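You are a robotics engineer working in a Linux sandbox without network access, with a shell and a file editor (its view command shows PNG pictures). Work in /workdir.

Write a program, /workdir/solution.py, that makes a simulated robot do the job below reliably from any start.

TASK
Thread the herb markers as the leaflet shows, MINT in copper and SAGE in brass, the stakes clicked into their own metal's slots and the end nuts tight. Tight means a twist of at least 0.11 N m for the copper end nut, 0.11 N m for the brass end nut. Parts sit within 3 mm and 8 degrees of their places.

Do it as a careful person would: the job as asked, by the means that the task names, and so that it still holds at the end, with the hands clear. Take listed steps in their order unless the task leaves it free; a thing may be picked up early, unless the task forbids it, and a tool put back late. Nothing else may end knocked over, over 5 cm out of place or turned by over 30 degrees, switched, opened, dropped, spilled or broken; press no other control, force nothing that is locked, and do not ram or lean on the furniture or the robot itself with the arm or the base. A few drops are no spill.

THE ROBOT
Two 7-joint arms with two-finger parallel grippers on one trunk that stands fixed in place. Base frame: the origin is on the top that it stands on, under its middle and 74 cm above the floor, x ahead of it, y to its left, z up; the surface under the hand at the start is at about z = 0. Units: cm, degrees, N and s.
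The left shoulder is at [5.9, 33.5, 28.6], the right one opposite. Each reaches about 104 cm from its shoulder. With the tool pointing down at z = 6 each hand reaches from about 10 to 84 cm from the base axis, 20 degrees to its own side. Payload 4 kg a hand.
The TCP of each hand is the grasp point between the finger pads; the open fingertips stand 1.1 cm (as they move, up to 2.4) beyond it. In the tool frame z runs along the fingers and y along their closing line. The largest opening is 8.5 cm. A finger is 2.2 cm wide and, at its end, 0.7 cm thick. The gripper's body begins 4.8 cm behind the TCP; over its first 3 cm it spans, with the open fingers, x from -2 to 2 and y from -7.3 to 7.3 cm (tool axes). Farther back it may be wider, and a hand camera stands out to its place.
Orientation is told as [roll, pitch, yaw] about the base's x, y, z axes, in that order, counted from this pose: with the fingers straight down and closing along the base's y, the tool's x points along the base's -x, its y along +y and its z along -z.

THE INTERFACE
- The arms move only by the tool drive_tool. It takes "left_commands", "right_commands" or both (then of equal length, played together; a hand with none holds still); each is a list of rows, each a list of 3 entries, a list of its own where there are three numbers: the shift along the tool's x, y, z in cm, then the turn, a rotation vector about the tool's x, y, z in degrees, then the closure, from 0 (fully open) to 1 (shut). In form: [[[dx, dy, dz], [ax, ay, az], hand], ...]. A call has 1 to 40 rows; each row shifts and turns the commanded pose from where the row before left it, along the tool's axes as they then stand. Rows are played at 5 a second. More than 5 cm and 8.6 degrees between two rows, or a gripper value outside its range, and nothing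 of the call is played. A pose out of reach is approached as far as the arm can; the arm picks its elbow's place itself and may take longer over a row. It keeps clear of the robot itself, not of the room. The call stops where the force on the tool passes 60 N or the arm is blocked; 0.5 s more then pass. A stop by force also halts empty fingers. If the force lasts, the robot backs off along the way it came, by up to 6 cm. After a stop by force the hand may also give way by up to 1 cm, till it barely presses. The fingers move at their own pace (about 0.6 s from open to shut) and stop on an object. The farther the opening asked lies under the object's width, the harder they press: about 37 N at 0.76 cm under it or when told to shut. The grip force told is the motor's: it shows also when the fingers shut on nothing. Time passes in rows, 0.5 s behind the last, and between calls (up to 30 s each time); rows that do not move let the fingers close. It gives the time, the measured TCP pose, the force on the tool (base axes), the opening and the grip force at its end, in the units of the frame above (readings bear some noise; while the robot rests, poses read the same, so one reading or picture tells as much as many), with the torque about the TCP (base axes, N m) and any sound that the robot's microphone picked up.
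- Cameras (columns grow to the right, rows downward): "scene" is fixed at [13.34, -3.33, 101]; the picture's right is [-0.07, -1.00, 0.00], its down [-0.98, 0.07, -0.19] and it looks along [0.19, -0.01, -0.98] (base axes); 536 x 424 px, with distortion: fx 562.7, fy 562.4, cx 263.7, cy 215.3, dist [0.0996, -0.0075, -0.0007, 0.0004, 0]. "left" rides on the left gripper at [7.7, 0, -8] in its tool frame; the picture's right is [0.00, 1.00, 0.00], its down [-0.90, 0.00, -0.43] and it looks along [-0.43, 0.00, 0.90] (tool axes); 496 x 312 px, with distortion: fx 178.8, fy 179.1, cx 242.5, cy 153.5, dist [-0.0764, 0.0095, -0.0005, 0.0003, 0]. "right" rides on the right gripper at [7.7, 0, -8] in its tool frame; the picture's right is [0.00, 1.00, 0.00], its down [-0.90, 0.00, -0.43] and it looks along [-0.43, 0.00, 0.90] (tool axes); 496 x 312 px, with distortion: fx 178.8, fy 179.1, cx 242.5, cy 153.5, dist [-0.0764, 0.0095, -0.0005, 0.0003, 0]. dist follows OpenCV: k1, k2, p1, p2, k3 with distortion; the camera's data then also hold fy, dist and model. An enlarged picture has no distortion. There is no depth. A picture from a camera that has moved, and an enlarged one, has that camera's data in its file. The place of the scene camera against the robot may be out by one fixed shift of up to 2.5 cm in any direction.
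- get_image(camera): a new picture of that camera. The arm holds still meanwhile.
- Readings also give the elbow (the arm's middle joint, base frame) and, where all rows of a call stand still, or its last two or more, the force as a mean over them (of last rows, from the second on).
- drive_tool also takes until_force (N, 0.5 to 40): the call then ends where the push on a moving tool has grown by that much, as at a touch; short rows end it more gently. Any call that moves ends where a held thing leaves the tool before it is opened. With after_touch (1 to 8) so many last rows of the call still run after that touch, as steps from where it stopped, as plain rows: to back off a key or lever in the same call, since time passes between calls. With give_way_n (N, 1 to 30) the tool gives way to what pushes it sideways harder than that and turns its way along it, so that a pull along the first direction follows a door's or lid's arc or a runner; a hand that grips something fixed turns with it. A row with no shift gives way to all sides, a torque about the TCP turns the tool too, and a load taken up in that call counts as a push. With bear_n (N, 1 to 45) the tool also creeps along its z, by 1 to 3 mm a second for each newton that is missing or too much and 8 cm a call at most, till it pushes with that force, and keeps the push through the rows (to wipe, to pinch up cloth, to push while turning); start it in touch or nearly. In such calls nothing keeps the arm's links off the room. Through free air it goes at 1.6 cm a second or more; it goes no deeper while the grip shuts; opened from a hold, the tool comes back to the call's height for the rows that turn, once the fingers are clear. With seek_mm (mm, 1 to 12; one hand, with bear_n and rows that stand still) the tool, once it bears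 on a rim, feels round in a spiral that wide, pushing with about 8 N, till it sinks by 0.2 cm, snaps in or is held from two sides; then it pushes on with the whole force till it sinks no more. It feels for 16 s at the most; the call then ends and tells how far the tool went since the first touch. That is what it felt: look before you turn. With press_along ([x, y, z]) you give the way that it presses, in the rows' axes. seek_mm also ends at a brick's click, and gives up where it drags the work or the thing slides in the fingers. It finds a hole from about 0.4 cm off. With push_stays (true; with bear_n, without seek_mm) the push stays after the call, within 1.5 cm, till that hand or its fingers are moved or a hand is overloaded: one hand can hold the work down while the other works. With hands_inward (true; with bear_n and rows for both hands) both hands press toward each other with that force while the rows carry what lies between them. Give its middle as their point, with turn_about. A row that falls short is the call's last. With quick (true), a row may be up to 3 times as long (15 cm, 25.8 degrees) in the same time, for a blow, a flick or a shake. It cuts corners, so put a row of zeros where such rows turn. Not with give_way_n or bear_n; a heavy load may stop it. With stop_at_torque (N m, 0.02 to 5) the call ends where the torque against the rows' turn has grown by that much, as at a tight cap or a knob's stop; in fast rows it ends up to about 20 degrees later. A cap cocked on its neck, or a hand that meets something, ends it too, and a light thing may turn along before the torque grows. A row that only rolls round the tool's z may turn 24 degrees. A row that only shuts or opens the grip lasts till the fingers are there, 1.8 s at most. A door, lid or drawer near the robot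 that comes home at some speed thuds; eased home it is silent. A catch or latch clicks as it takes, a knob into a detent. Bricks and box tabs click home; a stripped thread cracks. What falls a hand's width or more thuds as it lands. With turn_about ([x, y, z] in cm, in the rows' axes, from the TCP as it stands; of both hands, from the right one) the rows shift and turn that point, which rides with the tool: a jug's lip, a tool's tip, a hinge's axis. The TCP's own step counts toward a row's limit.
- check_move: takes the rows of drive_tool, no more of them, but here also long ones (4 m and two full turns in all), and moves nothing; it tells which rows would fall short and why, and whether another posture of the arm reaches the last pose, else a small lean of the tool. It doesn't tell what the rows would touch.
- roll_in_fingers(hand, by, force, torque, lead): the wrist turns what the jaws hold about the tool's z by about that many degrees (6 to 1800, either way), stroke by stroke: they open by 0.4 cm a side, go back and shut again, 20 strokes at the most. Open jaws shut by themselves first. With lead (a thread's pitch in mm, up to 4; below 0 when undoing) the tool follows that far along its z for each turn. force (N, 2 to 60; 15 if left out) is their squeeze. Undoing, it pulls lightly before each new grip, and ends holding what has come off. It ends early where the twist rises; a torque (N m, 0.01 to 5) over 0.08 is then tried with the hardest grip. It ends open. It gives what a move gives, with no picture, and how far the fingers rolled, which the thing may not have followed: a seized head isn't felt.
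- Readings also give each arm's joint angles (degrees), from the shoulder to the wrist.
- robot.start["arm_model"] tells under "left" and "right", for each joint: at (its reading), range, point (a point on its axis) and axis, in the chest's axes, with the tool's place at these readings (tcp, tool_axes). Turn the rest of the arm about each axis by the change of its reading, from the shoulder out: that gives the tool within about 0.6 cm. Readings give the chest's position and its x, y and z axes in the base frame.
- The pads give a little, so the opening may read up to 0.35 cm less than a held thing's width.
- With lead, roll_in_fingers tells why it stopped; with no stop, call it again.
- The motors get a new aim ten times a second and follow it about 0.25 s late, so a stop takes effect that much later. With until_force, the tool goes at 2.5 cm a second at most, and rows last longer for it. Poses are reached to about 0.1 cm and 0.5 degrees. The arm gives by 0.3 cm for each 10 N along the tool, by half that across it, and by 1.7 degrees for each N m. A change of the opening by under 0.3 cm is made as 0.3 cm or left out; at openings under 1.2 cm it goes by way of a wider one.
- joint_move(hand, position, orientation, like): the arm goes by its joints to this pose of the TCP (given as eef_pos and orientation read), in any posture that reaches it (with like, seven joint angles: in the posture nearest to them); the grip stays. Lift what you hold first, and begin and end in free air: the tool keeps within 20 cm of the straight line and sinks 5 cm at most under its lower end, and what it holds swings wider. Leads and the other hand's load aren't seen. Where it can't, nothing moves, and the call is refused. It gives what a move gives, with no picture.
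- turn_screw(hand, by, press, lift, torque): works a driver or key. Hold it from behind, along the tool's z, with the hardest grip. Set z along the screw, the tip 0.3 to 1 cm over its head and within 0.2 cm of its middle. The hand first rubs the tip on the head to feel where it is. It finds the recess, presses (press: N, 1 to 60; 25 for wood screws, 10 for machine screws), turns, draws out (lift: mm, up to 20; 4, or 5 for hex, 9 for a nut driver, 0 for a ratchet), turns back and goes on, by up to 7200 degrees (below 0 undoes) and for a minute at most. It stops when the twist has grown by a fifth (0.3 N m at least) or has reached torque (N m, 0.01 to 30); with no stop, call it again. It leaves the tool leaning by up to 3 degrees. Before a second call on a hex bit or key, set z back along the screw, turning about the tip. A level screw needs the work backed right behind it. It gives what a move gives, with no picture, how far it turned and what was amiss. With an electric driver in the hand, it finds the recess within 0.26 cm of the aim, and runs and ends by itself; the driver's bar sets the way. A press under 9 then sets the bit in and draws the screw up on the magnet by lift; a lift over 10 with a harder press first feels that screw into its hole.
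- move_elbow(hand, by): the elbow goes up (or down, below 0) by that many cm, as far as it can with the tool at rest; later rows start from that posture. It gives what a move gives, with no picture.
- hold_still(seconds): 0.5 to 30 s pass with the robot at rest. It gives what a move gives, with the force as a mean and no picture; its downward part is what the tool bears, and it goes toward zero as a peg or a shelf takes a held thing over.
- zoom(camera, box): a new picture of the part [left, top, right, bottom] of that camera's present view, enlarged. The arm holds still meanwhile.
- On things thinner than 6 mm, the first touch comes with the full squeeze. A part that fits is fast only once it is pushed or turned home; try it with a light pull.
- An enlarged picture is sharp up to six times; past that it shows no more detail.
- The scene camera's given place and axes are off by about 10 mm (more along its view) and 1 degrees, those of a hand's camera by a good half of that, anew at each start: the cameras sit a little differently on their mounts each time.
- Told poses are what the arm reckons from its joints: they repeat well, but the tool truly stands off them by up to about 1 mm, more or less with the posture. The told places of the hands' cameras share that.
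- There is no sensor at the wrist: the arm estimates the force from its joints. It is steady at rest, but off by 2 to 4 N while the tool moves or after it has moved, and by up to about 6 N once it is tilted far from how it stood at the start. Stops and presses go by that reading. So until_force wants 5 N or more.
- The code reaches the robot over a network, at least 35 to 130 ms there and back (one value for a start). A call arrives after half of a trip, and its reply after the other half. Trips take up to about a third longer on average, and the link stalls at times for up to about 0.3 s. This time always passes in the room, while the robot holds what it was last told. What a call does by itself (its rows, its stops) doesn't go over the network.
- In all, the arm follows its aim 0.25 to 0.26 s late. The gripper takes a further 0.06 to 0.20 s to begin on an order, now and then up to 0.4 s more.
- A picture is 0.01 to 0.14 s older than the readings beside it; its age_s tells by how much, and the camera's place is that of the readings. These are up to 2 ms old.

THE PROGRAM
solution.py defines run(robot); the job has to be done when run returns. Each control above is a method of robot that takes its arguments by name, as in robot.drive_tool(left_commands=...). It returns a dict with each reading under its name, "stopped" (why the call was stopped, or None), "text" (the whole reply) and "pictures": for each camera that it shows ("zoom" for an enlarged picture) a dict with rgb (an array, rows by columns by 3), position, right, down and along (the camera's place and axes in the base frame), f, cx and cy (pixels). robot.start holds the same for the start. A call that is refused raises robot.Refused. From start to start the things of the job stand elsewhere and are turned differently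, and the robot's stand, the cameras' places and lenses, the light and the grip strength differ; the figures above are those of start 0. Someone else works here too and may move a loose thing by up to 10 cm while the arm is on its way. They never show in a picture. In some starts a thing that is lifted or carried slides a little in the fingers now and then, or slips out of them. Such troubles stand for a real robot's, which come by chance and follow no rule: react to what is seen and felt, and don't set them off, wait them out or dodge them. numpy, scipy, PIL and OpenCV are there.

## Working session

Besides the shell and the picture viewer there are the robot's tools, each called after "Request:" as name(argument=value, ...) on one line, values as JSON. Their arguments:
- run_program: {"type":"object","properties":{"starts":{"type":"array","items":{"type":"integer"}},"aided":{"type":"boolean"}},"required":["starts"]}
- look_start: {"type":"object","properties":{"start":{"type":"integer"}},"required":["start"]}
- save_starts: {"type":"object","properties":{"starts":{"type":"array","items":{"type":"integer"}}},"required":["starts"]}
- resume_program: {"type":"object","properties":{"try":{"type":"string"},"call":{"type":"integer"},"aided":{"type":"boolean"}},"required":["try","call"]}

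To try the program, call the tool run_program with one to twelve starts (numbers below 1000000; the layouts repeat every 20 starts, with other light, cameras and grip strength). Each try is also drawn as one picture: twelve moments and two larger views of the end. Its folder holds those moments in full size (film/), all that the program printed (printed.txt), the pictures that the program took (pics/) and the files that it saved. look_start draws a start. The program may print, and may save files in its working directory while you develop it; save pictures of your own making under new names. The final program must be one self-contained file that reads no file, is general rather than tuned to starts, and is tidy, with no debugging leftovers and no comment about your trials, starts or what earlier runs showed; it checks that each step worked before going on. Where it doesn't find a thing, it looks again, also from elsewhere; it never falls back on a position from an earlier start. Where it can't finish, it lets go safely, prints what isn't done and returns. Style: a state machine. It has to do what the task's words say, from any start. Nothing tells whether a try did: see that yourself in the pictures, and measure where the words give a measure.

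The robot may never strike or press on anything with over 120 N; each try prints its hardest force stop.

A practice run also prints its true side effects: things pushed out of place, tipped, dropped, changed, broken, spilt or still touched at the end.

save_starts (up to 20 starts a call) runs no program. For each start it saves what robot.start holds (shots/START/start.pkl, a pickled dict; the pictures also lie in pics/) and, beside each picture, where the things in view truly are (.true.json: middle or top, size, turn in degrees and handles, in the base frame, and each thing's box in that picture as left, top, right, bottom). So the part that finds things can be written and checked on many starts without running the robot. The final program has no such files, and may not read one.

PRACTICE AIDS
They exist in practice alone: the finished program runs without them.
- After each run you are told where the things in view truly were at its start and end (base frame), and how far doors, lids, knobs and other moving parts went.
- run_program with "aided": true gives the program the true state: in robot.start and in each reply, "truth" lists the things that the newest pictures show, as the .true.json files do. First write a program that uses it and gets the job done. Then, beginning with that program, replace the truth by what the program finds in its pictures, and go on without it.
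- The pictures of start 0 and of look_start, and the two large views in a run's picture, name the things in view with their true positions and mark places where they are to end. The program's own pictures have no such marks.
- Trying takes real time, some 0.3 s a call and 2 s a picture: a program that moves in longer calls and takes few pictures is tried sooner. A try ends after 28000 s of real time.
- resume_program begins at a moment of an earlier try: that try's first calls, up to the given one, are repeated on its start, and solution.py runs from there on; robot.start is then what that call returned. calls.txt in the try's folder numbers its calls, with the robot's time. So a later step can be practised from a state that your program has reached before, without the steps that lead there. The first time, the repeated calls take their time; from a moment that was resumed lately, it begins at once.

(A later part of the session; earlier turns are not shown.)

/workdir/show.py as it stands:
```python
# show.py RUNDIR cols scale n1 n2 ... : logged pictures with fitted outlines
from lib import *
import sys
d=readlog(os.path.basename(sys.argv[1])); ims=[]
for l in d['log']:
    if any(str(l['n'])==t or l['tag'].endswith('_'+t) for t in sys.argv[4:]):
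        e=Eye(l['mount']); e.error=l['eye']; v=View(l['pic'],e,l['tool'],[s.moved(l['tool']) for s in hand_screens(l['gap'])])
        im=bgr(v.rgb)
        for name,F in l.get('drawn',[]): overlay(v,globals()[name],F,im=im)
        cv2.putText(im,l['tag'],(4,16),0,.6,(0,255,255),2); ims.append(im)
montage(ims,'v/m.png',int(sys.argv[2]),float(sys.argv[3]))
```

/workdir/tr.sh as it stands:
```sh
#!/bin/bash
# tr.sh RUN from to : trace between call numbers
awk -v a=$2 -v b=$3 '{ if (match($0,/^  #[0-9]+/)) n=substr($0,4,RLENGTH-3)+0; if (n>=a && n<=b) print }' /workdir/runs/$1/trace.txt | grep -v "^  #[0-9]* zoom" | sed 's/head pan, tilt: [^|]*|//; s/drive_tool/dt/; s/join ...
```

```bash
cd /workdir; grep -n "zoom\|get_image" runs/028_start82/trace.txt | awk -F'#' '{split($2,a," "); if (a[1]>=455 && a[1]<=466) print a[1]}' | tr '\n' ' '; python3 show.py runs/028_start82 2 1.0 458 460 462 464; cp v/m.png v/m82.png; python3 show.py runs/028_start88 2 1.0 334 336; cp v/m.png v/m88.png; grep -n "SETBACK\|pink\|grey" runs/028_start82/trace.txt | awk -F: '$1>700' | cut -c1-220 | head -40
```

```text
456 458 460 462 464 466 702:    in_fingers: agree 0.62 held [-0.01  0.    2.21] z[ 0.17 -0.   -0.98] change [-0.01  0.    0.  ] 0.0 [truth pink letter bead err [-0.03  0.    0.01] yaw -98.0]
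710:  SETBACK forced drop
722:    recognise: [25.8   9.58  1.7 ] floors [0.8] -> None [truth pink letter bead err [ 0.1  -0.02  0.  ] yaw -68.0]
729:    recognise: [25.8   9.58  1.7 ] floors [0.8] -> None [truth pink letter bead err [ 0.1  -0.02  0.  ] yaw -68.0]
773:    recognise: [25.8   9.58  1.7 ] floors [0.8] -> S bead [27.58 10.76  1.67] z[0. 0. 1.] head 9.2 level True [truth grey letter bead err [-0.02  0.06 -0.03] yaw -81.0]
780:    recognise: [27.62  2.77  0.9 ] floors [0.0] -> None [truth pink letter bead err [ 1.92 -6.83 -0.8 ] yaw -68.0]
792:    recognise: [25.75  9.57  1.7 ] floors [0.8] -> None [truth pink letter bead err [ 0.05 -0.03  0.  ] yaw -68.0]
799:    recognise: [25.75  9.57  1.7 ] floors [0.8] -> None [truth pink letter bead err [ 0.05 -0.03  0.  ] yaw -68.0]
806:    recognise: [25.75  9.57  1.7 ] floors [0.8] -> None [truth pink letter bead err [ 0.05 -0.03  0.  ] yaw -68.0]
812:    recognise: [27.53 10.75  1.7 ] floors [0.8] -> E bead [27.65 10.79  1.62] z[-0.07 -0.01  1.  ] head 10.2 level False [truth grey letter bead err [ 0.05  0.09 -0.08] yaw -81.0]
871:    recognise: [25.75  9.57  1.7 ] floors [0.8] -> S bead [27.56 10.76  1.61] z[0. 0. 1.] head 5.5 level True [truth pink letter bead err [ 1.86  1.16 -0.09] yaw -68.0]
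885:    recognise: [25.8   9.61  1.7 ] floors [0.8] -> None [truth pink letter bead err [0.1  0.01 0.  ] yaw -68.0]
891:    recognise: [25.8   9.61  1.7 ] floors [0.8] -> S bead [27.57 10.81  1.61] z[0. 0. 1.] head 8.0 level True [truth pink letter bead err [ 1.87  1.21 -0.09] yaw -68.0]
897:    recognise: [27.62  2.77  0.9 ] floors [0.0] -> glass bead [26.47  2.88  0.87] z[-0.68  0.73 -0.  ] head 43.0 level True [truth pink letter bead err [ 0.77 -6.72 -0.83] yaw -68.0]
997:    recognise: [25.44  9.8   1.7 ] floors [0.8] -> N bead [25.78  9.68  1.69] z[-0.93 -0.37 -0.06] head -159.1 level False [truth pink letter bead err [ 0.08  0.08 -0.01] yaw -68.0]
1005:    follow: share 0.46 moved [-0.07 -0.04  0.01] -1.4 [truth pink letter bead err [ 0.01  0.05 -0.  ] yaw -68.0]
1010:    in_fingers: agree 0.38 held [0.07 0.03 2.21] z[ 0.92  0.   -0.39] change [0.07 0.03 0.  ] 0.0 [truth pink letter bead err [-0.06  0.04  0.02] yaw -71.0]
1017:    in_fingers: agree 0.45 held [0.01 0.05 2.21] z[ 0.92  0.   -0.39] change [-0.06  0.03  0.  ] 0.0 [truth pink letter bead err [ 0.07 -0.02 -0.08] yaw -119.0]
1031:    recognise: [ 43.97 -36.01   1.23] floors [0.0] -> None [truth pink letter bead err [ 0.27 -0.11  0.33] yaw -117.0]
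1042:    recognise: [ 44.15 -36.09   0.9 ] floors [0.0] -> None [truth pink letter bead err [ 0.45 -0.19 -0.  ] yaw -117.0]
1064:    recognise: [ 43.43 -35.68   0.9 ] floors [0.0] -> None [truth pink letter bead err [-0.27  0.22 -0.  ] yaw -117.0]
1072:    recognise: [ 43.43 -35.68   0.9 ] floors [0.0] -> None [truth pink letter bead err [-0.27  0.22 -0.  ] yaw -117.0]
1079:    recognise: [ 43.43 -35.68   0.9 ] floors [0.0] -> None [truth pink letter bead err [-0.27  0.22 -0.  ] yaw -117.0]
1086:    recognise: [ 38.84 -50.2    0.9 ] floors [0.0] -> None [truth grey letter bead err [ -5.46 -13.9   -1.8 ] yaw -117.0]
1100:    recognise: [ 44.15 -37.59   0.9 ] floors [0.0] -> None [truth pink letter bead err [ 0.45 -1.69 -0.  ] yaw -117.0]
1108:    recognise: [ 44.15 -36.09   0.9 ] floors [0.0] -> None [truth pink letter bead err [ 0.45 -0.19 -0.  ] yaw -117.0]
1115:    recognise: [ 44.15 -37.59   0.9 ] floors [0.0] -> None [truth pink letter bead err [ 0.45 -1.69 -0.  ] yaw -117.0]
1137:    recognise: [ 43.43 -35.68   0.9 ] floors [0.0] -> None [truth pink letter bead err [-0.27  0.22 -0.  ] yaw -117.0]
1165:    recognise: [ 38.84 -50.2    0.9 ] floors [0.0] -> None [truth grey letter bead err [ -5.46 -13.9   -1.8 ] yaw -117.0]
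1180:    recognise: [ 44.15 -36.09   0.9 ] floors [0.0] -> None [truth pink letter bead err [ 0.45 -0.19 -0.  ] yaw -117.0]
1187:    recognise: [ 44.15 -37.59   0.9 ] floors [0.0] -> None [truth pink letter bead err [ 0.45 -1.69 -0.  ] yaw -117.0]
1212:    recognise: [ 43.43 -35.68   0.9 ] floors [0.0] -> None [truth pink letter bead err [-0.27  0.22 -0.  ] yaw -117.0]
1337:    recognise: [ 44.15 -36.09   0.9 ] floors [0.0] -> None [truth pink letter bead err [ 0.45 -0.19 -0.  ] yaw -117.0]
1353:    recognise: [ 44.15 -37.59   0.9 ] floors [0.0] -> None [truth pink letter bead err [ 0.45 -1.69 -0.  ] yaw -117.0]
```

View /workdir/v/m82.png

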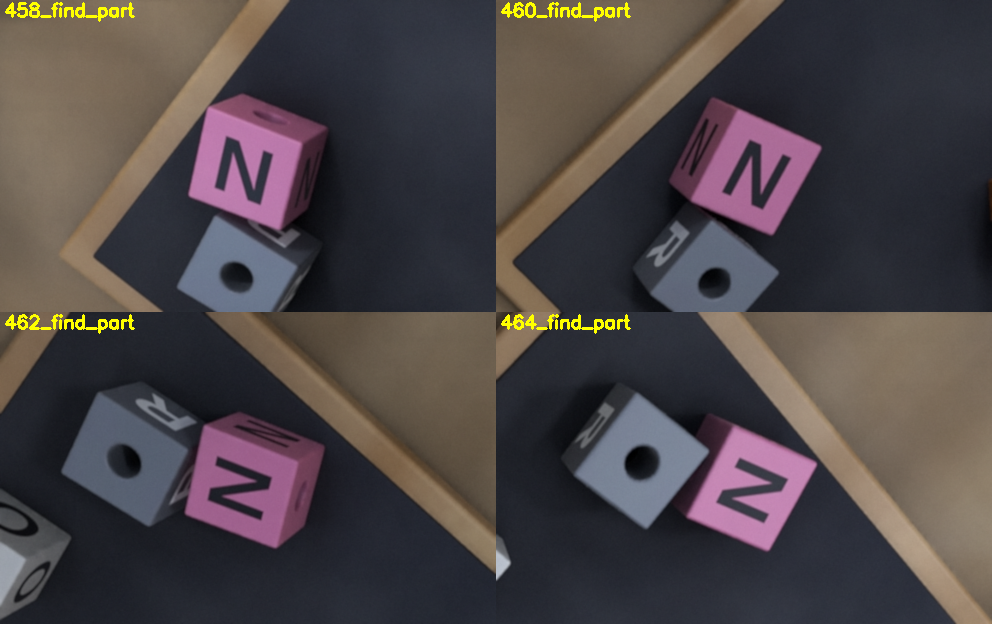

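View /workdir/v/m88.png

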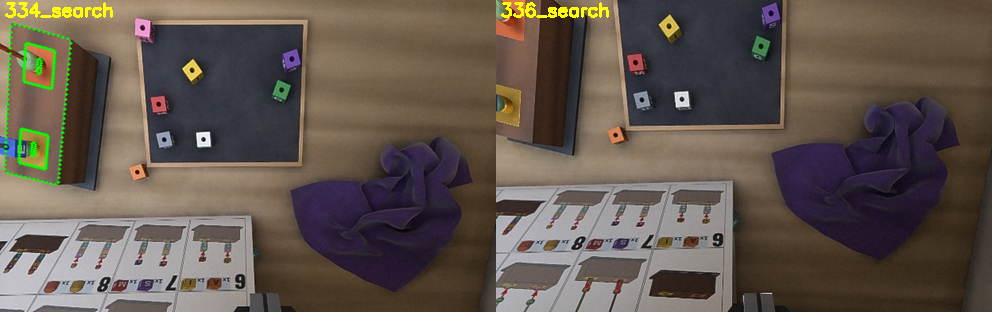

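```bash
cd /workdir; sed -n 984,1022p runs/028_start82/trace.txt | grep -v "joint_move\|track_jig" | cut -c1-420; cat dev/e_fit.py
```

```text
  cpu 3.3
== FIND_PART after #615 t=1317 : N bead on the copper stake
== SEARCH after #615 t=1317 : N bead on the copper stake
  #618 zoom right
    take_in: stakes {} spots (32,-2 R ) (29,26 I ) (21,-18 br) (21,-38 co) (20,-14 R ) (26,3 gl!) (21,-10 br) (20,-10 br) (33,-45 gl) (25,-48 O ) (29,15 O !) (21,-7 br) (22,-9 A ) (28,-1 co) (26,21 M ) (30,-2 co) (22,15 A ) (27,-4 co) (12,14 S ) (31,41 O ) (31,20 N ) (30,41 S ) (30,27 co) (25,10 N )
== FIND_PART after #618 t=1327 : N bead on the copper stake
  #621 zoom left
  #622 t=1336 drive_tool left  -> [32.9   7.38 14.19] z[-0.  0. -1.] yaw 45 gap 0.0 F[-1.1 -0.1  1.1] head pan, tilt: [-2.8, 58.7]
  #623 zoom left
    recognise: [25.44  9.8   1.7 ] floors [0.8] -> N bead [25.78  9.68  1.69] z[-0.93 -0.37 -0.06] head -159.1 level False [truth pink letter bead err [ 0.08  0.08 -0.01] yaw -68.0]
  cpu 3.2
== FIND_PART after #623 t=1336 : N bead on the copper stake
== PICK_PART after #623 t=1336 : N bead on the copper stake
    plan_grasp: left cost 7.1 tool z[-0.32 -0.13 -0.94] y[ 0.37 -0.93  0.  ] opening 3.4 held [0.   0.   2.21] z[ 0.92 -0.   -0.39]
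  #624 t=1340 drive_tool left  -> [32.89  7.4  14.23] z[ 0.  0. -1.] yaw 45 gap 3.4 F[-1.4  0.1  1.4] head pan, tilt: [-2.8, 58.7]
  #626 zoom left
    follow: share 0.46 moved [-0.07 -0.04  0.01] -1.4 [truth pink letter bead err [ 0.01  0.05 -0.  ] yaw -68.0]
  #627 t=1348 drive_tool left  -> [27.12 10.23  6.03] z[-0.32 -0.12 -0.94] yaw -160 gap 3.4 F[-0.4  0.1  2.2] head pan, tilt: [-2.8, 58.7]
  #628 t=1349 drive_tool left {'until_force': 6.0} -> [26.39  9.91  3.81] z[-0.32 -0.12 -0.94] yaw -160 gap 3.4 F[-0.9 -0.5  2. ] head pan, tilt: [-2.8, 58.7]
  #629 t=1350 drive_tool left  -> [26.39  9.91  3.82] z[-0.32 -0.12 -0.94] yaw -160 gap 1.8 F[-1.  -0.7  2.1] head pan, tilt: [-2.8, 58.7]
  #630 zoom left
    in_fingers: agree 0.38 held [0.07 0.03 2.21] z[ 0.92  0.   -0.39] change [0.07 0.03 0.  ] 0.0 [truth pink letter bead err [-0.06  0.04  0.02] yaw -71.0]
  #631 t=1352 drive_tool left  -> [26.38  9.92 10.82] z[-0.32 -0.12 -0.94] yaw -160 gap 1.8 F[-0.2 -0.4  0.9] head pan, tilt: [-2.8, 58.7]
== SET_DOWN after #631 t=1352 : N bead on the copper stake
  #635 zoom left
    in_fingers: agree 0.45 held [0.01 0.05 2.21] z[ 0.92  0.   -0.39] change [-0.06  0.03  0.  ] 0.0 [truth pink letter bead err [ 0.07 -0.02 -0.08] yaw -119.0]
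  #636 t=1365 drive_tool left  -> [ 42.27 -35.     4.28] z[ 0.75 -0.43 -0.5 ] yaw 150 gap 1.8 F[-0.2 -0.4  1.6] head pan, tilt: [-2.8, 58.7]
  #637 t=1367 drive_tool left {'until_force': 6.0} -> [ 42.33 -35.01   2.33] z[ 0.75 -0.43 -0.5 ] yaw 150 gap 1.8 F[-0.5 -1.1  0.6] head pan, tilt: [-2.8, 58.7]
  #638 t=1368 drive_tool left  -> [ 42.31 -35.02   2.31] z[ 0.75 -0.43 -0.5 ] yaw 150 gap 3.2 F[-0.5 -1.   0.4] head pan, tilt: [-2.8, 58.7]
  #639 t=1369 drive_tool left  -> [ 42.29 -34.92   9.22] z[ 0.75 -0.43 -0.5 ] yaw 150 gap 3.2 F[-0.4 -0.4  0.1] head pan, tilt: [-2.8, 58.7]
  cpu 4.1


# ---------------------------------------------------------------- fitting outlines to pictures

def crease(a, b, face, other=None, step=0.2):
    """Rows of point, direction and the two faces' normals along a straight edge."""
    a, b = np.array(a, float), np.array(b, float)
    count = max(int(np.linalg.norm(b - a) / step), 1)
    points = a + np.outer((np.arange(count) + 0.7) / (count + 0.4), b - a)
    return np.hstack([points, np.tile([*unit(b - a), *face, *(face if other is None else other)], (count, 1))])


def rectangle(half_x, half_y, z=0.0, middle=(0, 0), step=0.2):
    corners = np.array([(1, 1, 0), (-1, 1, 0), (-1, -1, 0), (1, -1, 0)]) * (half_x, half_y, 0) + (*middle, z)
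    return np.vstack([crease(corners[i - 1], corners[i], Z, step=step) for i in range(4)])


def ring(radius, z, face, other=None, count=20):
    """A round edge about the z axis; the faces' normals are given as outward and upward parts."""
    out = turn(Z, (np.arange(count) + 0.5) * 360 / count) @ X
    normals = [out * n[0] + Z * n[1] for n in (face, face if other is None else other)]
    return np.hstack([out * radius + Z * z, np.cross(Z, out), *normals])


def lathe(profile, count=28):
    """Points and normals of the smooth skin that a profile of radius and height sweeps about z, foot first."""
    profile = np.array(profile, float)
    slope = unit(np.gradient(profile, axis=0))
    out = (turn(Z, np.linspace(0, 360, count + 1)) @ X)[None]
    points = out * profile[:, None, :1] + Z * profile[:, None, 1:]
    return np.concatenate([points, out * slope[:, None, 1:] - Z * slope[:, None, :1]], axis=-1)


class Shape:
    """The edges and smooth skins of a thing, and the blocks of it that may hide them."""

    def __init__(self, edges, skins=(), screens=()):
        self.edges, self.skins, self.screens = np.vstack(edges), skins, screens

    def outline(self, eye):
        """The points and directions of the lines that show from a place in the thing's own axes."""
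        e = self.edges
        rays = unit(eye - e[:, :3])
        rows = [e[np.maximum((rays * e[:, 6:9]).sum(axis=1), (rays * e[:, 9:]).sum(axis=1)) > 0.12, :6]]
        for skin in self.skins:
            facing = ((eye - skin[..., :3]) * skin[..., 3:]).sum(axis=-1)
            for a, b in ((np.s_[:-1], np.s_[1:]), (np.s_[:, :-1], np.s_[:, 1:])):
                cross = facing[a] * facing[b] < 0
                share = (facing[a][cross] / (facing[a][cross] - facing[b][cross]))[:, None]
                limb = skin[a][cross] * (1 - share) + skin[b][cross] * share
                rows.append(np.hstack([limb[:, :3], unit(np.cross(limb[:, 3:], eye - limb[:, :3]))]))
        rows = np.vstack(rows)
        for screen in self.screens:
            rows = rows[~screen.hides(eye, rows[:, :3])]
        return rows[:, :3], rows[:, 3:]

    def drawn(self, frame, view):
        """The outline's points that the view shows, with their pixels and their normals in the picture."""
        points, along = self.outline(carry(inverse(frame), view.place))
        shown = view.shows(carry(frame, points))
        points, along = points[shown], along[shown]
        at = view.project(carry(frame, points))
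        tangents = unit(view.project(carry(frame, points + 0.01 * along)) - at)
        return points, at, tangents[:, ::-1] * (1, -1)


BINS = 12


def edge_maps(view):
    """For each direction, how clearly an edge crosses it at each pixel, from 0 to 1."""
    image = cv2.GaussianBlur(view.rgb, (0, 0), 0.7)
    dx, dy = (cv2.Sobel(image, cv2.CV_32F, *order) / 8 for order in ((1, 0), (0, 1)))
    xx, yy, xy = (dx * dx).sum(axis=2), (dy * dy).sum(axis=2), (dx * dy).sum(axis=2)
    total = xx + yy + 1e-6
    faint = 2.5 * np.sqrt(np.median(total)) + 0.04 * cv2.GaussianBlur(image.max(axis=2), (0, 0), 3) + 0.5
    seen = ndimage.binary_erosion(view.seen, iterations=2)
    clear = total / (total + faint ** 2) * seen
    angles = np.arange(BINS) * np.pi / BINS
    return np.stack([clear * (((c * c * xx + 2 * c * s * xy + s * s * yy) / total) ** 3 - 0.25)
                     for c, s in zip(np.cos(angles), np.sin(angles))]).astype(np.float32) / 0.75


def bins_of(normals):
    return np.round(np.arctan2(normals[:, 1], normals[:, 0]) * BINS / np.pi).astype(int) % BINS


def search_plane(shape, views, low, high, height, rotations, cm_per_pixel, most=1, apart=3.0):
    """The likeliest poses of a thing whose origin lies in a patch of a level plane, best first."""
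    scores = 0
    for view in views:
        above = from_above(view, low, high, height, cm_per_pixel)
        (columns, rows), (u0, v0) = above.size, above.size // 2
        maps = np.pad(edge_maps(above), ((0, 0), (v0, v0), (u0, u0)))
        layers = np.zeros((len(rotations), rows, columns), np.float32)
        for rotation, layer in zip(rotations, layers):
            _, at, normals = shape.drawn(pose(rotation, above.plane[v0, u0]), above)
            for (u, v), k in zip(np.round(at).astype(int), bins_of(normals)):
                layer += maps[k, v:v + rows, u:u + columns] / len(at)
        scores = scores + layers
    found = []
    for _ in range(most):
        k, v, u = np.unravel_index(scores.argmax(), scores.shape)
        found.append(pose(rotations[k], above.plane[v, u]))
        near = np.linalg.norm(above.plane - above.plane[v, u], axis=-1) < apart
        for rotation, layer in zip(rotations, scores):
            if np.trace(rotation.T @ rotations[k]) > 2.96:
                layer[near] = -1
    return found


def search_steps(shape, frames, view, steps, pivot, size=2.4, cm_per_pixel=0.04):
    """The best pose that one of the steps along a pivot's axes (a shift, then a turn) makes of one of the frames."""
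    turns = pivot[:3, :3] @ Rotation.from_rotvec(steps[:, 3:], degrees=True).as_matrix()
    places, shown = carry(pivot, steps[:, :3]), shape.drawn(frames[0], view)[0]
    small = shrunk(view, carry(frames[0], shown.mean(axis=0) if len(shown) else np.zeros(3)), size, cm_per_pixel)
    maps = edge_maps(small)
    scores = np.tile(-0.02 * (steps ** 2 / np.maximum(steps ** 2, 1e-9).max(axis=0)).sum(axis=1), (len(frames), 1))
    for frame, row in zip(frames, scores):
        points, _, normals = shape.drawn(frame, small)
        for point, k in zip(carry(inverse(pivot) @ frame, points), bins_of(normals)):
            u, v = np.clip(np.round(small.project(places + turns @ point)), 0, small.size - 1).astype(int).T
            row += maps[k, v, u] / len(points)
    k, best = np.unravel_index(scores.argmax(), scores.shape)
    return pose(turns[best], places[best]) @ inverse(pivot) @ frames[k]


def edges_near(shape, frame, view, reach):
    """For each outline point, the edge in the picture within so many pixels across it."""
    points, at, normals = shape.drawn(frame, view)
    if not len(points):
        return points, normals, np.zeros(0), np.zeros(0), np.zeros(0)
    steps = np.arange(-np.ceil(reach) - 2, np.ceil(reach) + 2.1, 0.5)
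    lines = at[:, None] + steps[:, None] * normals[:, None]
    beside = (normals[:, ::-1] * (1, -1))[:, None] * np.clip(0.035 * view.scale(frame[:3, 3]), 1, 3)
    profile = sum(sample(view.smooth, lines + k * beside) for k in (-1, -0.5, 0, 0.5, 1)) / 5
    slope, steps = np.linalg.norm(profile[:, 4:] - profile[:, :-4], axis=-1) / 2, steps[2:-2]
    peaks = (slope[:, 1:-1] >= slope[:, :-2]) & (slope[:, 1:-1] > slope[:, 2:])
    faint = 1.5 + 0.02 * profile.max(axis=-1).mean(axis=1)
    merit = peaks * np.sqrt(slope[:, 1:-1]) * np.exp(-(steps[1:-1] / reach) ** 2)
    rows, k = np.arange(len(points)), merit.argmax(axis=1) + 1
    before, top, after = slope[rows, k - 1], slope[rows, k], slope[rows, k + 1]
    offsets = steps[k] + 0.25 * (before - after) / np.minimum(before - 2 * top + after, -1e-6)
    clear = top ** 2 / (top ** 2 + faint ** 2) * peaks.any(axis=1)
    return points, normals, (at * normals).sum(axis=1) + offsets, clear, offsets


def fit(shape, frame, views, freedom, reaches=(0.15, 0.1, 0.06, 0.04), axes=None, about=None, eye=None):
    """Moves a pose till the outline lies on the edges in all views, looking ever less far (in cm) for them.

    Freedom is how far it may be off along the axes and about a point (its own, if none are given).
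    With an eye, that camera's error is found as well. Gives the pose and the share of the outline that fits.
    """
    pivot = pose(frame[:3, :3] if axes is None else axes, frame[:3, 3] if about is None else about)
    own, first_error = inverse(pivot) @ frame, np.eye(4) if eye is None else eye.error
    spread = np.concatenate([freedom, [0.8, 0.8, 0.8, 1, 1, 1] if eye else []])
    spread = spread * np.resize([1, 1, 1] + [np.pi / 180] * 3, len(spread))
    state = np.zeros(len(spread))

    def placed(values):
        if eye:
            eye.error = first_error @ nudge(values[6:])
        return pivot @ nudge(values[:6]) @ own

    for reach in reaches:
        pixels = [max(reach * view.scale(frame[:3, 3]), 2.0) for view in views]
        found = [edges_near(shape, placed(state), view, px) for view, px in zip(views, pixels)]
        trust = np.concatenate([f[3] * min(1.0, 40 / max(len(f[3]), 1)) for f in found])
        widths = np.concatenate([np.full(len(f[3]), px / 3) for f, px in zip(found, pixels)])

        def misses(values):
            at = placed(values)
            return np.concatenate([(v.project(carry(at, f[0])) * f[1]).sum(axis=1) - f[2] for v, f in zip(views, found)])

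        slopes = np.column_stack([(misses(state + 1e-4 * e) - misses(state)) / 1e-4 for e in np.eye(len(state))])
        for _ in range(4):
            miss = misses(state)
            weighted = slopes.T * trust / (1 + (miss / widths) ** 2) ** 2 / widths ** 2
            state = state - np.linalg.solve(weighted @ slopes + np.diag(spread ** -2.0),
                                            weighted @ miss + state / spread ** 2)
    frame = placed(state)
    return frame, float(np.mean([agreement(shape, frame, view) for view in views]))


def best_fit(shape, seeds, *arguments, **options):
    return max((fit(shape, seed, *arguments, **options) for seed in seeds), key=lambda pair: pair[1])


def agreement(shape, frame, view, within=0.025):
    """The share of the outline that has an edge on it."""
    pixels = max(within * view.scale(frame[:3, 3]), 1.0)
    clear, offsets = edges_near(shape, frame, view, 2.5 * pixels)[3:]
    return float((clear * np.exp(-(offsets / pixels) ** 2 / 2)).sum() / max(len(clear), 8))
```

```bash
cd /workdir; for s in 81 83; do echo == $s; grep -n "track_jig\|^== \|SETBACK" runs/028_start$s/trace.txt | awk '/== /{st=$2" "$4} /SETBACK/{print st,$0} /track_jig/{ if ($4+0>0.25) print st, $0}' | cut -c1-200; done
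```

```text
== 81
INSERT #103 157:  SETBACK the blade did not find the slot
PICK_PART #138 207:  SETBACK the fingers did not close on it
THREAD #160 240:    track_jig: moved 0.26410986975907025 share 0.87 [27.72 -6.15  7.4 ] z[0. 0. 1.] head -97.7
THREAD #230 354:  SETBACK forced drop
CHECK #301 459:    track_jig: moved 0.29099503995531306 share 0.87 [27.54 -6.38  7.4 ] z[0. 0. 1.] head -98.0
THREAD #335 514:    track_jig: moved 0.26058676264165354 share 0.65 [27.41 -6.52  7.4 ] z[0. 0. 1.] head -97.5
THREAD #356 549:  SETBACK forced drop
THREAD #406 631:  SETBACK forced drop
THREAD #445 691:    track_jig: moved 0.3014771913754704 share 0.78 [27.56 -6.46  7.4 ] z[0. 0. 1.] head -98.4
SET_DOWN #470 732:  SETBACK forced drop
THREAD #512 801:  SETBACK forced drop
CHECK #599 937:    track_jig: moved 2.160617141688765 share 0.79 [28.57 -6.07  7.4 ] z[ 0. -0.  1.] head -91.3
SET_DOWN #628 988:  SETBACK forced drop
SET_DOWN #714 1121:  SETBACK forced drop
== 83
THREAD #144 208:  SETBACK forced drop
SET_DOWN #186 280:  SETBACK forced drop
THREAD #266 410:  SETBACK forced drop
THREAD #336 522:  SETBACK forced drop
SET_DOWN #375 586:  SETBACK forced drop
CHECK #425 658:    track_jig: moved 1.4336622516313773 share 0.88 [30.98  0.24  7.4 ] z[-0.  0.  1.] head -121.7
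SET_DOWN #452 704:  SETBACK forced drop
THREAD #560 872:  SETBACK forced drop
THREAD #644 1006:  SETBACK forced drop
THREAD #688 1078:  SETBACK forced drop
SET_DOWN #752 1180:  SETBACK forced drop
THREAD #811 1274:  SETBACK forced drop
```

```bash
cd /workdir; ./tr.sh 028_start81 585 602 260; echo; ./tr.sh 028_start83 410 428 260; echo; ./tr.sh 028_start81 103 125 260
```

```text
  #585 t=1196 dt left  -> [38.    6.01 10.11] z[-0. -0. -1.] yaw 121 gap 1.8 F[-0.2  2.   0.6] 
== THREAD after #585 t=1196 : S bead on the brass stake
  #586 t=1199 jm left  -> [28.19 -2.23 26.96] z[ 0.    0.01 -1.  ] yaw 84 gap 1.8 F[0.8 0.9 0.3] 
  #587 t=1200 jm left  -> [28.14 -2.2  23.88] z[ 0.    0.01 -1.  ] yaw 84 gap 1.8 F[1.8 0.9 1.1] 
    track_jig: moved 0.057920605555930434 share 0.90 [27.43 -6.52  7.4 ] z[0. 0. 1.] head -97.5
    in_fingers: agree 0.72 held [-0.08  0.06  2.21] z[-0.  0. -1.] change [ 0.01 -0.   -0.  ] 0.0 [truth purple letter bead err [-0.11  0.   -0.03] yaw -6.0]
  #590 t=1201 dt left  -> [28.08 -2.18 21.38] z[ 0.    0.01 -1.  ] yaw 84 gap 1.8 F[ 0.8  0.6 -0.5] 
  #591 t=1203 dt left {'until_force': 6.0} -> [28.1  -2.17 20.76] z[ 0.    0.01 -1.  ] yaw 84 gap 1.8 F[ 0.4  0.2 -1.5] stopped in row 6 (left hand): the force on the tool changed by as much as was asked
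  #592 t=1215 dt left {'bear_n': 8, 'seek_mm': 4, 'press_along': [0.01, 0.0, 1.0]} -> [29.08 -1.62 18.39] z[-0.01  0.   -1.  ] yaw 84 gap 1.8 F[-7.2  5.2  9.7] the left tool went since the first touch: [0.99, 0.57, 0.06]
  #593 t=1216 dt left {'until_force': 6.0} -> [28.89 -1.64 18.39] z[-0.01  0.   -1.  ] yaw 84 gap 1.8 F[-2.3  1.3  1.1] stopped in row 1 (left hand): the force on the tool changed by as much as was asked
  #594 t=1217 dt left  -> [29.16 -1.63 18.28] z[ 0.  0. -1.] yaw 84 gap 3.01 F[ 1.  -0.8 -0.5] 
  #595 t=1218 dt left  -> [29.23 -1.6  24.06] z[ 0.  0. -1.] yaw 84 gap 3.01 F[ 0.5  0.7 -0.2] 
  #596 t=1219 dt left  -> [28.94 -1.61 24.21] z[-0.01  0.   -1.  ] yaw 84 gap 3.01 F[ 0.6  0.4 -1.3] 
== CHECK after #596 t=1219 : S bead on the brass stake
  #597 t=1220 dt left  -> [28.25 -7.6  24.21] z[-0.01  0.   -1.  ] yaw 84 gap 3.01 F[ 1.2 -0.2  0.1] 
    track_jig: moved None share 0.61 [27.43 -6.52  7.4 ] z[0. 0. 1.] head -97.5
    on_axis: share 0.25 None
== CHECK after #599 t=1220 : S bead on the brass stake
  #600 t=1226 jm left  -> [31.86 -2.07 32.43] z[-0.42  0.   -0.91] yaw -180 gap 3.01 F[ 1.5  1.5 -1.3] 
    track_jig: moved 2.160617141688765 share 0.79 [28.57 -6.07  7.4 ] z[ 0. -0.  1.] head -91.3
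    on_axis: share 0.76 off [ 0.01  0.    0.15 -0.25  0.09 -5.44] [truth purple letter bead err [ 0.08 -0.08  0.15] yaw -6.0]
== SQUARE after #602 t=1226 : S bead on the brass stake

  #410 t=828 dt left  -> [33.99 37.6   5.5 ] z[-0. -0. -1.] yaw 179 gap 3.48 F[ 0.5 -0.3  2. ] 
  #411 t=830 dt left {'until_force': 6.0} -> [34.01 37.68  3.12] z[-0. -0. -1.] yaw 179 gap 3.48 F[-0.6 -1.8  2.3] 
  #412 t=831 dt left  -> [34.02 37.68  3.12] z[-0. -0. -1.] yaw 179 gap 1.8 F[-0.1 -1.5  2.4] 
    in_fingers: agree 0.71 held [-0.05  0.03  2.21] z[ 0. -0. -1.] change [-0.05  0.03 -0.  ] 0.0 [truth green letter bead err [-0.03 -0.05  0.01] yaw 179.0]
  #414 t=833 dt left  -> [34.01 37.69 10.12] z[-0. -0. -1.] yaw 179 gap 1.8 F[-1.  -1.  -1.8] 
== THREAD after #414 t=833 : G bead on the brass stake
  #415 t=836 jm left  -> [34.56  1.86 24.48] z[ 0.2  -0.06 -0.98] yaw 127 gap 1.8 F[-0.4 -1.7  0. ] 
  #416 t=837 jm left  -> [32.91  3.83 23.93] z[-0. -0. -1.] yaw 145 gap 1.8 F[ 1.1 -1.8 -1.7] 
    track_jig: moved 0.0712794766985376 share 0.91 [30.26  0.29  7.4 ] z[-0. -0.  1.] head -126.4
    in_fingers: agree 0.79 held [-0.05  0.01  2.21] z[ 0. -0. -1.] change [ 0.   -0.01 -0.  ] 0.0 [truth green letter bead err [-0.04  0.04  0.02] yaw 145.0]
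  #419 t=838 dt left  -> [32.98  3.88 21.38] z[-0. -0. -1.] yaw 145 gap 1.8 F[ 1.1 -3.7 -0.7] 
  #420 t=840 dt left {'until_force': 6.0} -> [32.97  3.9  20.75] z[-0. -0. -1.] yaw 145 gap 1.8 F[-0.8 -0.8  0.5] stopped in row 6 (left hand): the force on the tool changed by as much as was asked
  #421 t=861 dt left {'bear_n': 8, 'seek_mm': 4, 'press_along': [-0.0, -0.0, 1.0]} -> [33.44  4.2  14.71] z[-0.   -0.01 -1.  ] yaw 145 gap 1.8 F[-5.9 -4.   6.2] the left tool went since the first touch: [0.48, 0.3, 0.0]
  #422 t=863 dt left {'until_force': 6.0} -> [33.46  4.18 14.72] z[-0.01 -0.   -1.  ] yaw 145 gap 1.8 F[0.1 0.2 0.2] stopped in row 1 (left hand): the force on the tool changed by as much as was asked
  #423 t=864 dt left  -> [33.48  4.2  14.71] z[ 0.  0. -1.] yaw 145 gap 3.04 F[ 1.1 -0.2 -1.1] 
  #424 t=865 dt left  -> [33.65  4.47 24.01] z[ 0.  0. -1.] yaw 145 gap 3.04 F[-2.   0.  -0.1] 
  #425 t=866 dt left  -> [33.48  4.21 24.15] z[-0.01 -0.   -1.  ] yaw 145 gap 3.04 F[-0.4 -0.7 -1.4] 
== CHECK after #425 t=866 : G bead on the brass stake
  #426 t=867 dt left  -> [38.41  0.75 24.13] z[-0.01 -0.   -1.  ] yaw 145 gap 3.04 F[-1.2 -0.5  1.3] 
    track_jig: moved 1.4336622516313773 share 0.88 [30.98  0.24  7.4 ] z[-0.  0.  1.] head -121.7
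    on_axis: share 0.73 off [-0.05  0.01  0.05 -0.37  0.09 -2.95] [truth green letter bead err [-0.12 -0.1   0.05] yaw 145.0]
== SQUARE after #428 t=867 : G bead on the brass stake

  #103 t=308 dt right  -> [ 29.16 -18.73  29.02] z[-0.3   0.64 -0.71] yaw 115 gap 3.47 F[-2.1 -0.5 -1.8] 
== INSERT after #103 t=308 : brass stake in its slot
  #104 t=311 jm right  -> [ 40.02 -40.07  32.01] z[ 0.    0.01 -1.  ] yaw 90 gap 3.47 F[-1.2  1.5 -0.6] 
    hanging_stake: share 0.79 change [ 0.04 -0.03 -0.04 -0.19 -0.39 -0.25] foot moved [-0.08 -0.02 -0.06]
  #106 t=314 jm left  -> [28.11 -1.77 23.23] z[ 0.    0.01 -1.  ] yaw 83 gap 0.49 F[ 2.  -0.6  0.3] 
    track_jig: moved 0.10153065946207793 share 0.89 [27.6  -6.24  7.4 ] z[0. 0. 1.] head -97.4
    hanging_stake: share 0.80 change [ 0.01 -0.01  0.02  0.04 -0.09 -0.47] foot moved [-0.   -0.02  0.02]
  #109 t=316 dt left  -> [28.13 -1.71 20.89] z[ 0.    0.01 -1.  ] yaw 83 gap 0.49 F[ 0.2 -0.1  0.4] 
    hanging_stake: share 0.75 change [-0.   -0.   -0.    0.06  0.02 -0.26] foot moved [ 0.01  0.   -0.  ]
  #111 t=317 dt left  -> [28.28 -1.77 20.37] z[ 0.    0.01 -1.  ] yaw 84 gap 0.49 F[0.6 0.1 0.1] 
  #112 t=319 dt left {'until_force': 6.0} -> [28.32 -1.76 19.79] z[ 0.    0.01 -1.  ] yaw 84 gap 0.49 F[ 0.1  0.6 -1. ] stopped in row 7 (left hand): the force on the tool changed by as much as was asked
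  #113 t=336 dt left {'bear_n': 8, 'seek_mm': 4, 'press_along': [0.01, 0.0, 1.0]} -> [28.42 -1.85 19.61] z[ 0.  0. -1.] yaw 84 gap 0.49 F[ 1.9 -0.3  8. ] the left tool went since the first touch: [0.07, -0.02, -0.17]
  SETBACK the blade did not find the slot
== RECOVER after #113 t=336 : brass stake in its slot
  #114 t=337 dt left  -> [28.35 -1.77 22.89] z[ 0.    0.01 -1.  ] yaw 84 gap 0.49 F[ 1.7 -0.1 -2.3] 
  #115 t=338 dt left  -> [28.38 -1.88 23.14] z[ 0.    0.01 -1.  ] yaw 84 gap 0.49 F[ 0.3  1.5 -1.8] 
== INSERT after #115 t=338 : brass stake in its slot
    hanging_stake: share 0.57 change [ 0.01 -0.01  0.33 -0.1  -0.01  4.32] foot moved [-0.02 -0.01  0.33]
  #117 t=339 jm left  -> [28.22 -1.68 22.83] z[ 0.    0.01 -1.  ] yaw 80 gap 0.49 F[ 1.2  2.  -0.3] 
    track_jig: moved 0.045585802380035956 share 0.88 [27.56 -6.24  7.4 ] z[0. 0. 1.] head -97.3
    hanging_stake: share 0.59 change [-0.01  0.   -0.01  0.04  0.09 -0.01] foot moved [ 0.01  0.02 -0.01]
  #120 t=340 dt left  -> [28.18 -1.78 20.71] z[ 0.  0. -1.] yaw 79 gap 0.49 F[ 1.7 -0.6 -0.1] 
    hanging_stake: share 0.71 change [-0.06  0.   -0.13  0.01  0.61  0.34] foot moved [ 0.02  0.12 -0.13]
  #122 t=341 dt left  -> [28.21 -1.76 20.23] z[-0. -0. -1.] yaw 80 gap 0.49 F[ 1.3  0.8 -0.9] 
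  #123 t=343 dt left {'until_force': 6.0} -> [28.16 -1.77 19.52] z[-0. -0. -1.] yaw 79 gap 0.49 F[1.4 0.6 0.2] stopped in row 6 (left hand): the force on the tool changed by as much as was asked
  #124 t=350 dt left {'bear_n': 8, 'seek_mm': 4, 'press_along': [-0.0, 0.0, 1.0]} -> [28.1  -1.75 13.53] z[ 0.01  0.01 -1.  ] yaw 80 gap 0.49 F[-0.8 -0.4  0.6] the left tool went since the first touch: [-0.08, 0.07, -6.0] | stopped in row 5 (left hand): it san
== PRESS after #124 t=350 : brass stake in its slot
  #125 t=352 dt left  -> [28.13 -1.78 13.51] z[ 0.01  0.01 -1.  ] yaw 80 gap 0.49 F[-1.2  0.7  7.1] 
```

```bash
cd /workdir; grep -h "commanded pos" runs/028_start*/trace.txt | sed 's/.*; the commanded/the commanded/' | sort | uniq -c | sort -rn | head; grep -h "went since" runs/02[2-8]_start*/trace.txt | sed 's/.*went since the first touch: //' | cut -c1-110 | awk '{k=$0; sub(/^\[[^]]*\]/,"",k); c[k]++} END{for(k in c) print c[k],k}'; echo; grep "went since" runs/02[0-8]_start*/trace.txt | grep -v "stopped in row" | sed 's/:.*drive_tool/ /; s/{.*}//' | sed 's/head pan, tilt: [^|]*|//' | cut -c1-200
```

```text
     20 the commanded pose now lies on the row's line, as far along as the tool got
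      6 the commanded pose is now the measured one
7 
3  | stopped in row 5 (left hand): it sank and bears again, or is held from two sides; the c
1  | head pan, tilt: [-1.1, 66.9]
5  | heard: snap | stopped in row 5 (left hand): it sank and bears again, or is held from tw
1  | head pan, tilt: [-2.8, 58.7] | heard: snap | stopped in row 5 (left hand): it sank and 
1  | heard: snap | stopped in row 5 (left hand): it sank and bears again, or is held from t
2  | stopped in row 5 (left hand): it sank and bears again, or is held from two sides; the co
1  | heard: snap | stopped in row 5 (left hand): it sank and bears again, or is held from two 
1  | stopped in row 5 (right hand): it sank and bears again, or is held from two sides; the 
3  | stopped in row 5 (left hand): it sank and bears again, or is held from two sides; the 
1  | stopped in row 5 (right hand): it sank and bears again, or is held from two sides; the

runs/020_start0/trace.txt  left  -> [42.8  -6.4  19.49] z[ 0.1   0.02 -0.99] yaw 4 gap 0.45 F[0.9 1.7 7.5] the left tool went since the first touch: [-0.25, -0.12, -0.16]
runs/022_start22/trace.txt  left  -> [20.46 -8.55 13.39] z[-0.01  0.01 -1.  ] yaw 44 gap 0.49 F[-8.7  3.7  8.8] the left tool went since the first touch: [0.25, -0.04, -0.29] | head pan, tilt: [-1.1, 
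runs/024_start67/trace.txt  left  -> [43.33  2.38 19.65] z[-0.   -0.01 -1.  ] yaw 36 gap 0.47 F[1.2 0.4 7.8] the left tool went since the first touch: [-0.01, 0.06, -0.12]
runs/024_start67/trace.txt  left  -> [43.4   2.43 19.43] z[ 0. -0. -1.] yaw 31 gap 0.47 F[0.  1.1 7.1] the left tool went since the first touch: [0.06, 0.06, -0.19]
runs/026_start64/trace.txt  left  -> [25.5  -9.48 13.49] z[ 0.01 -0.02 -1.  ] yaw -25 gap 0.47 F[-1.2  1.1 10.2] the left tool went since the first touch: [0.06, 0.08, -6.19]
runs/028_start81/trace.txt  left  -> [28.42 -1.85 19.61] z[ 0.  0. -1.] yaw 84 gap 0.49 F[ 1.9 -0.3  8. ] the left tool went since the first touch: [0.07, -0.02, -0.17]
runs/028_start81/trace.txt  right  -> [28.03 -2.83 12.95] z[-0.    0.01 -1.  ] yaw -96 gap 1.8 F[0.  0.6 3.5] the right tool went since the first touch: [-0.2, -0.41, -0.01]
runs/028_start81/trace.txt  left  -> [29.08 -1.62 18.39] z[-0.01  0.   -1.  ] yaw 84 gap 1.8 F[-7.2  5.2  9.7] the left tool went since the first touch: [0.99, 0.57, 0.06]
runs/028_start83/trace.txt  left  -> [33.44  4.2  14.71] z[-0.   -0.01 -1.  ] yaw 145 gap 1.8 F[-5.9 -4.   6.2] the left tool went since the first touch: [0.48, 0.3, 0.0]
```

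```bash
cd /workdir; grep -h "commanded pos" runs/0[12]*_start*/trace.txt | sed 's/.*F\[[^]]*\]//; s/head pan, tilt: [^|]*|//; s/row [0-9]*/row N/; s/(left hand)\|(right hand)//; s/the .* tool went[^|]*|//' | sort | uniq -c | sort -rn | head -12 | cut -c1-260; grep -h "stopped\|short" runs/0[12]*_start*/trace.txt | grep -v "commanded pos" | sed 's/.*F\[[^]]*\]//; s/head pan, tilt: [^|]*|//; s/row [0-9]*/row N/; s/(left hand)\|(right hand)//; s/the .* tool went[^|]*|//; s/[0-9.]\+/N/g' | sort | uniq -c | sort -rn | head -12 | cut -c1-260; sed -n 1,12p runs/028_start81/calls.txt | cut -c1-200; grep -n "^ *\(106\|109\|111\|112\)\b" runs/028_start81/calls.txt | cut -c1-600
```

```text
     87  stopped in row N : the force on the tool changed by as much as was asked; the commanded pose now lies on the row's line, as far along as the tool got
     15   heard: snap | stopped in row N : it sank and bears again, or is held from two sides; the commanded pose is now the measured one
     14   SETBACK the right arm was stopped: stopped : the arm was blocked (hand on something outside); the commanded pose is now the measured one
     12   stopped in row N : it sank and bears again, or is held from two sides; the commanded pose is now the measured one
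      4   stopped in row N : the force on the tool changed by as much as was asked; the commanded pose now lies on the row's line, as far along as the tool got
      4   SETBACK the left arm did not get to its goal: stopped : the held thing left the tool; the commanded pose is now the measured one
      3  stopped : the held thing left the tool; the commanded pose is now the measured one
      2   SETBACK the right hand did not get to its goal (stopped in row N : the arm was blocked; the commanded pose is now the measured one)
      1  the right wrist leant on something, up to 78 N | hardest press of base, trunk or arm so far: 72 N | stops so far: 4 | stopped : the arm was blocked (hand on something outside); the commanded pose is now the measured one
      1  the right wrist leant on something, up to 68 N | hardest press of base, trunk or arm so far: 68 N | stops so far: 3 | stopped : the arm was blocked (hand on something outside); the commanded pose is now the measured one
      1  the right wrist leant on something, up to 67 N | hardest press of base, trunk or arm so far: 72 N | stops so far: 7 | stopped : the arm was blocked (hand on something outside); the commanded pose is now the measured one
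      1  the right wrist leant on something, up to 67 N | hardest press of base, trunk or arm so far: 72 N | stops so far: 6 | stopped : the arm was blocked (hand on something outside); the commanded pose is now the measured one
     36  fingers rolled: N | strokes: N | stopped: the twist at the wrist rose to the torque asked for
      2   fingers rolled: N | strokes: N | stopped: the twist at the wrist rose to the torque asked for
1 2.1 s joint_move
2 5.1 s joint_move
3 5.2 s zoom
4 5.2 s get_image
5 7.3 s joint_move
6 9.3 s joint_move
7 9.4 s zoom
8 9.5 s get_image
9 11.5 s joint_move
10 15.9 s joint_move
11 16.0 s zoom
12 16.0 s get_image
106:106 314.5 s joint_move
109:109 315.8 s drive_tool
111:111 316.7 s drive_tool
112:112 318.6 s drive_tool
```

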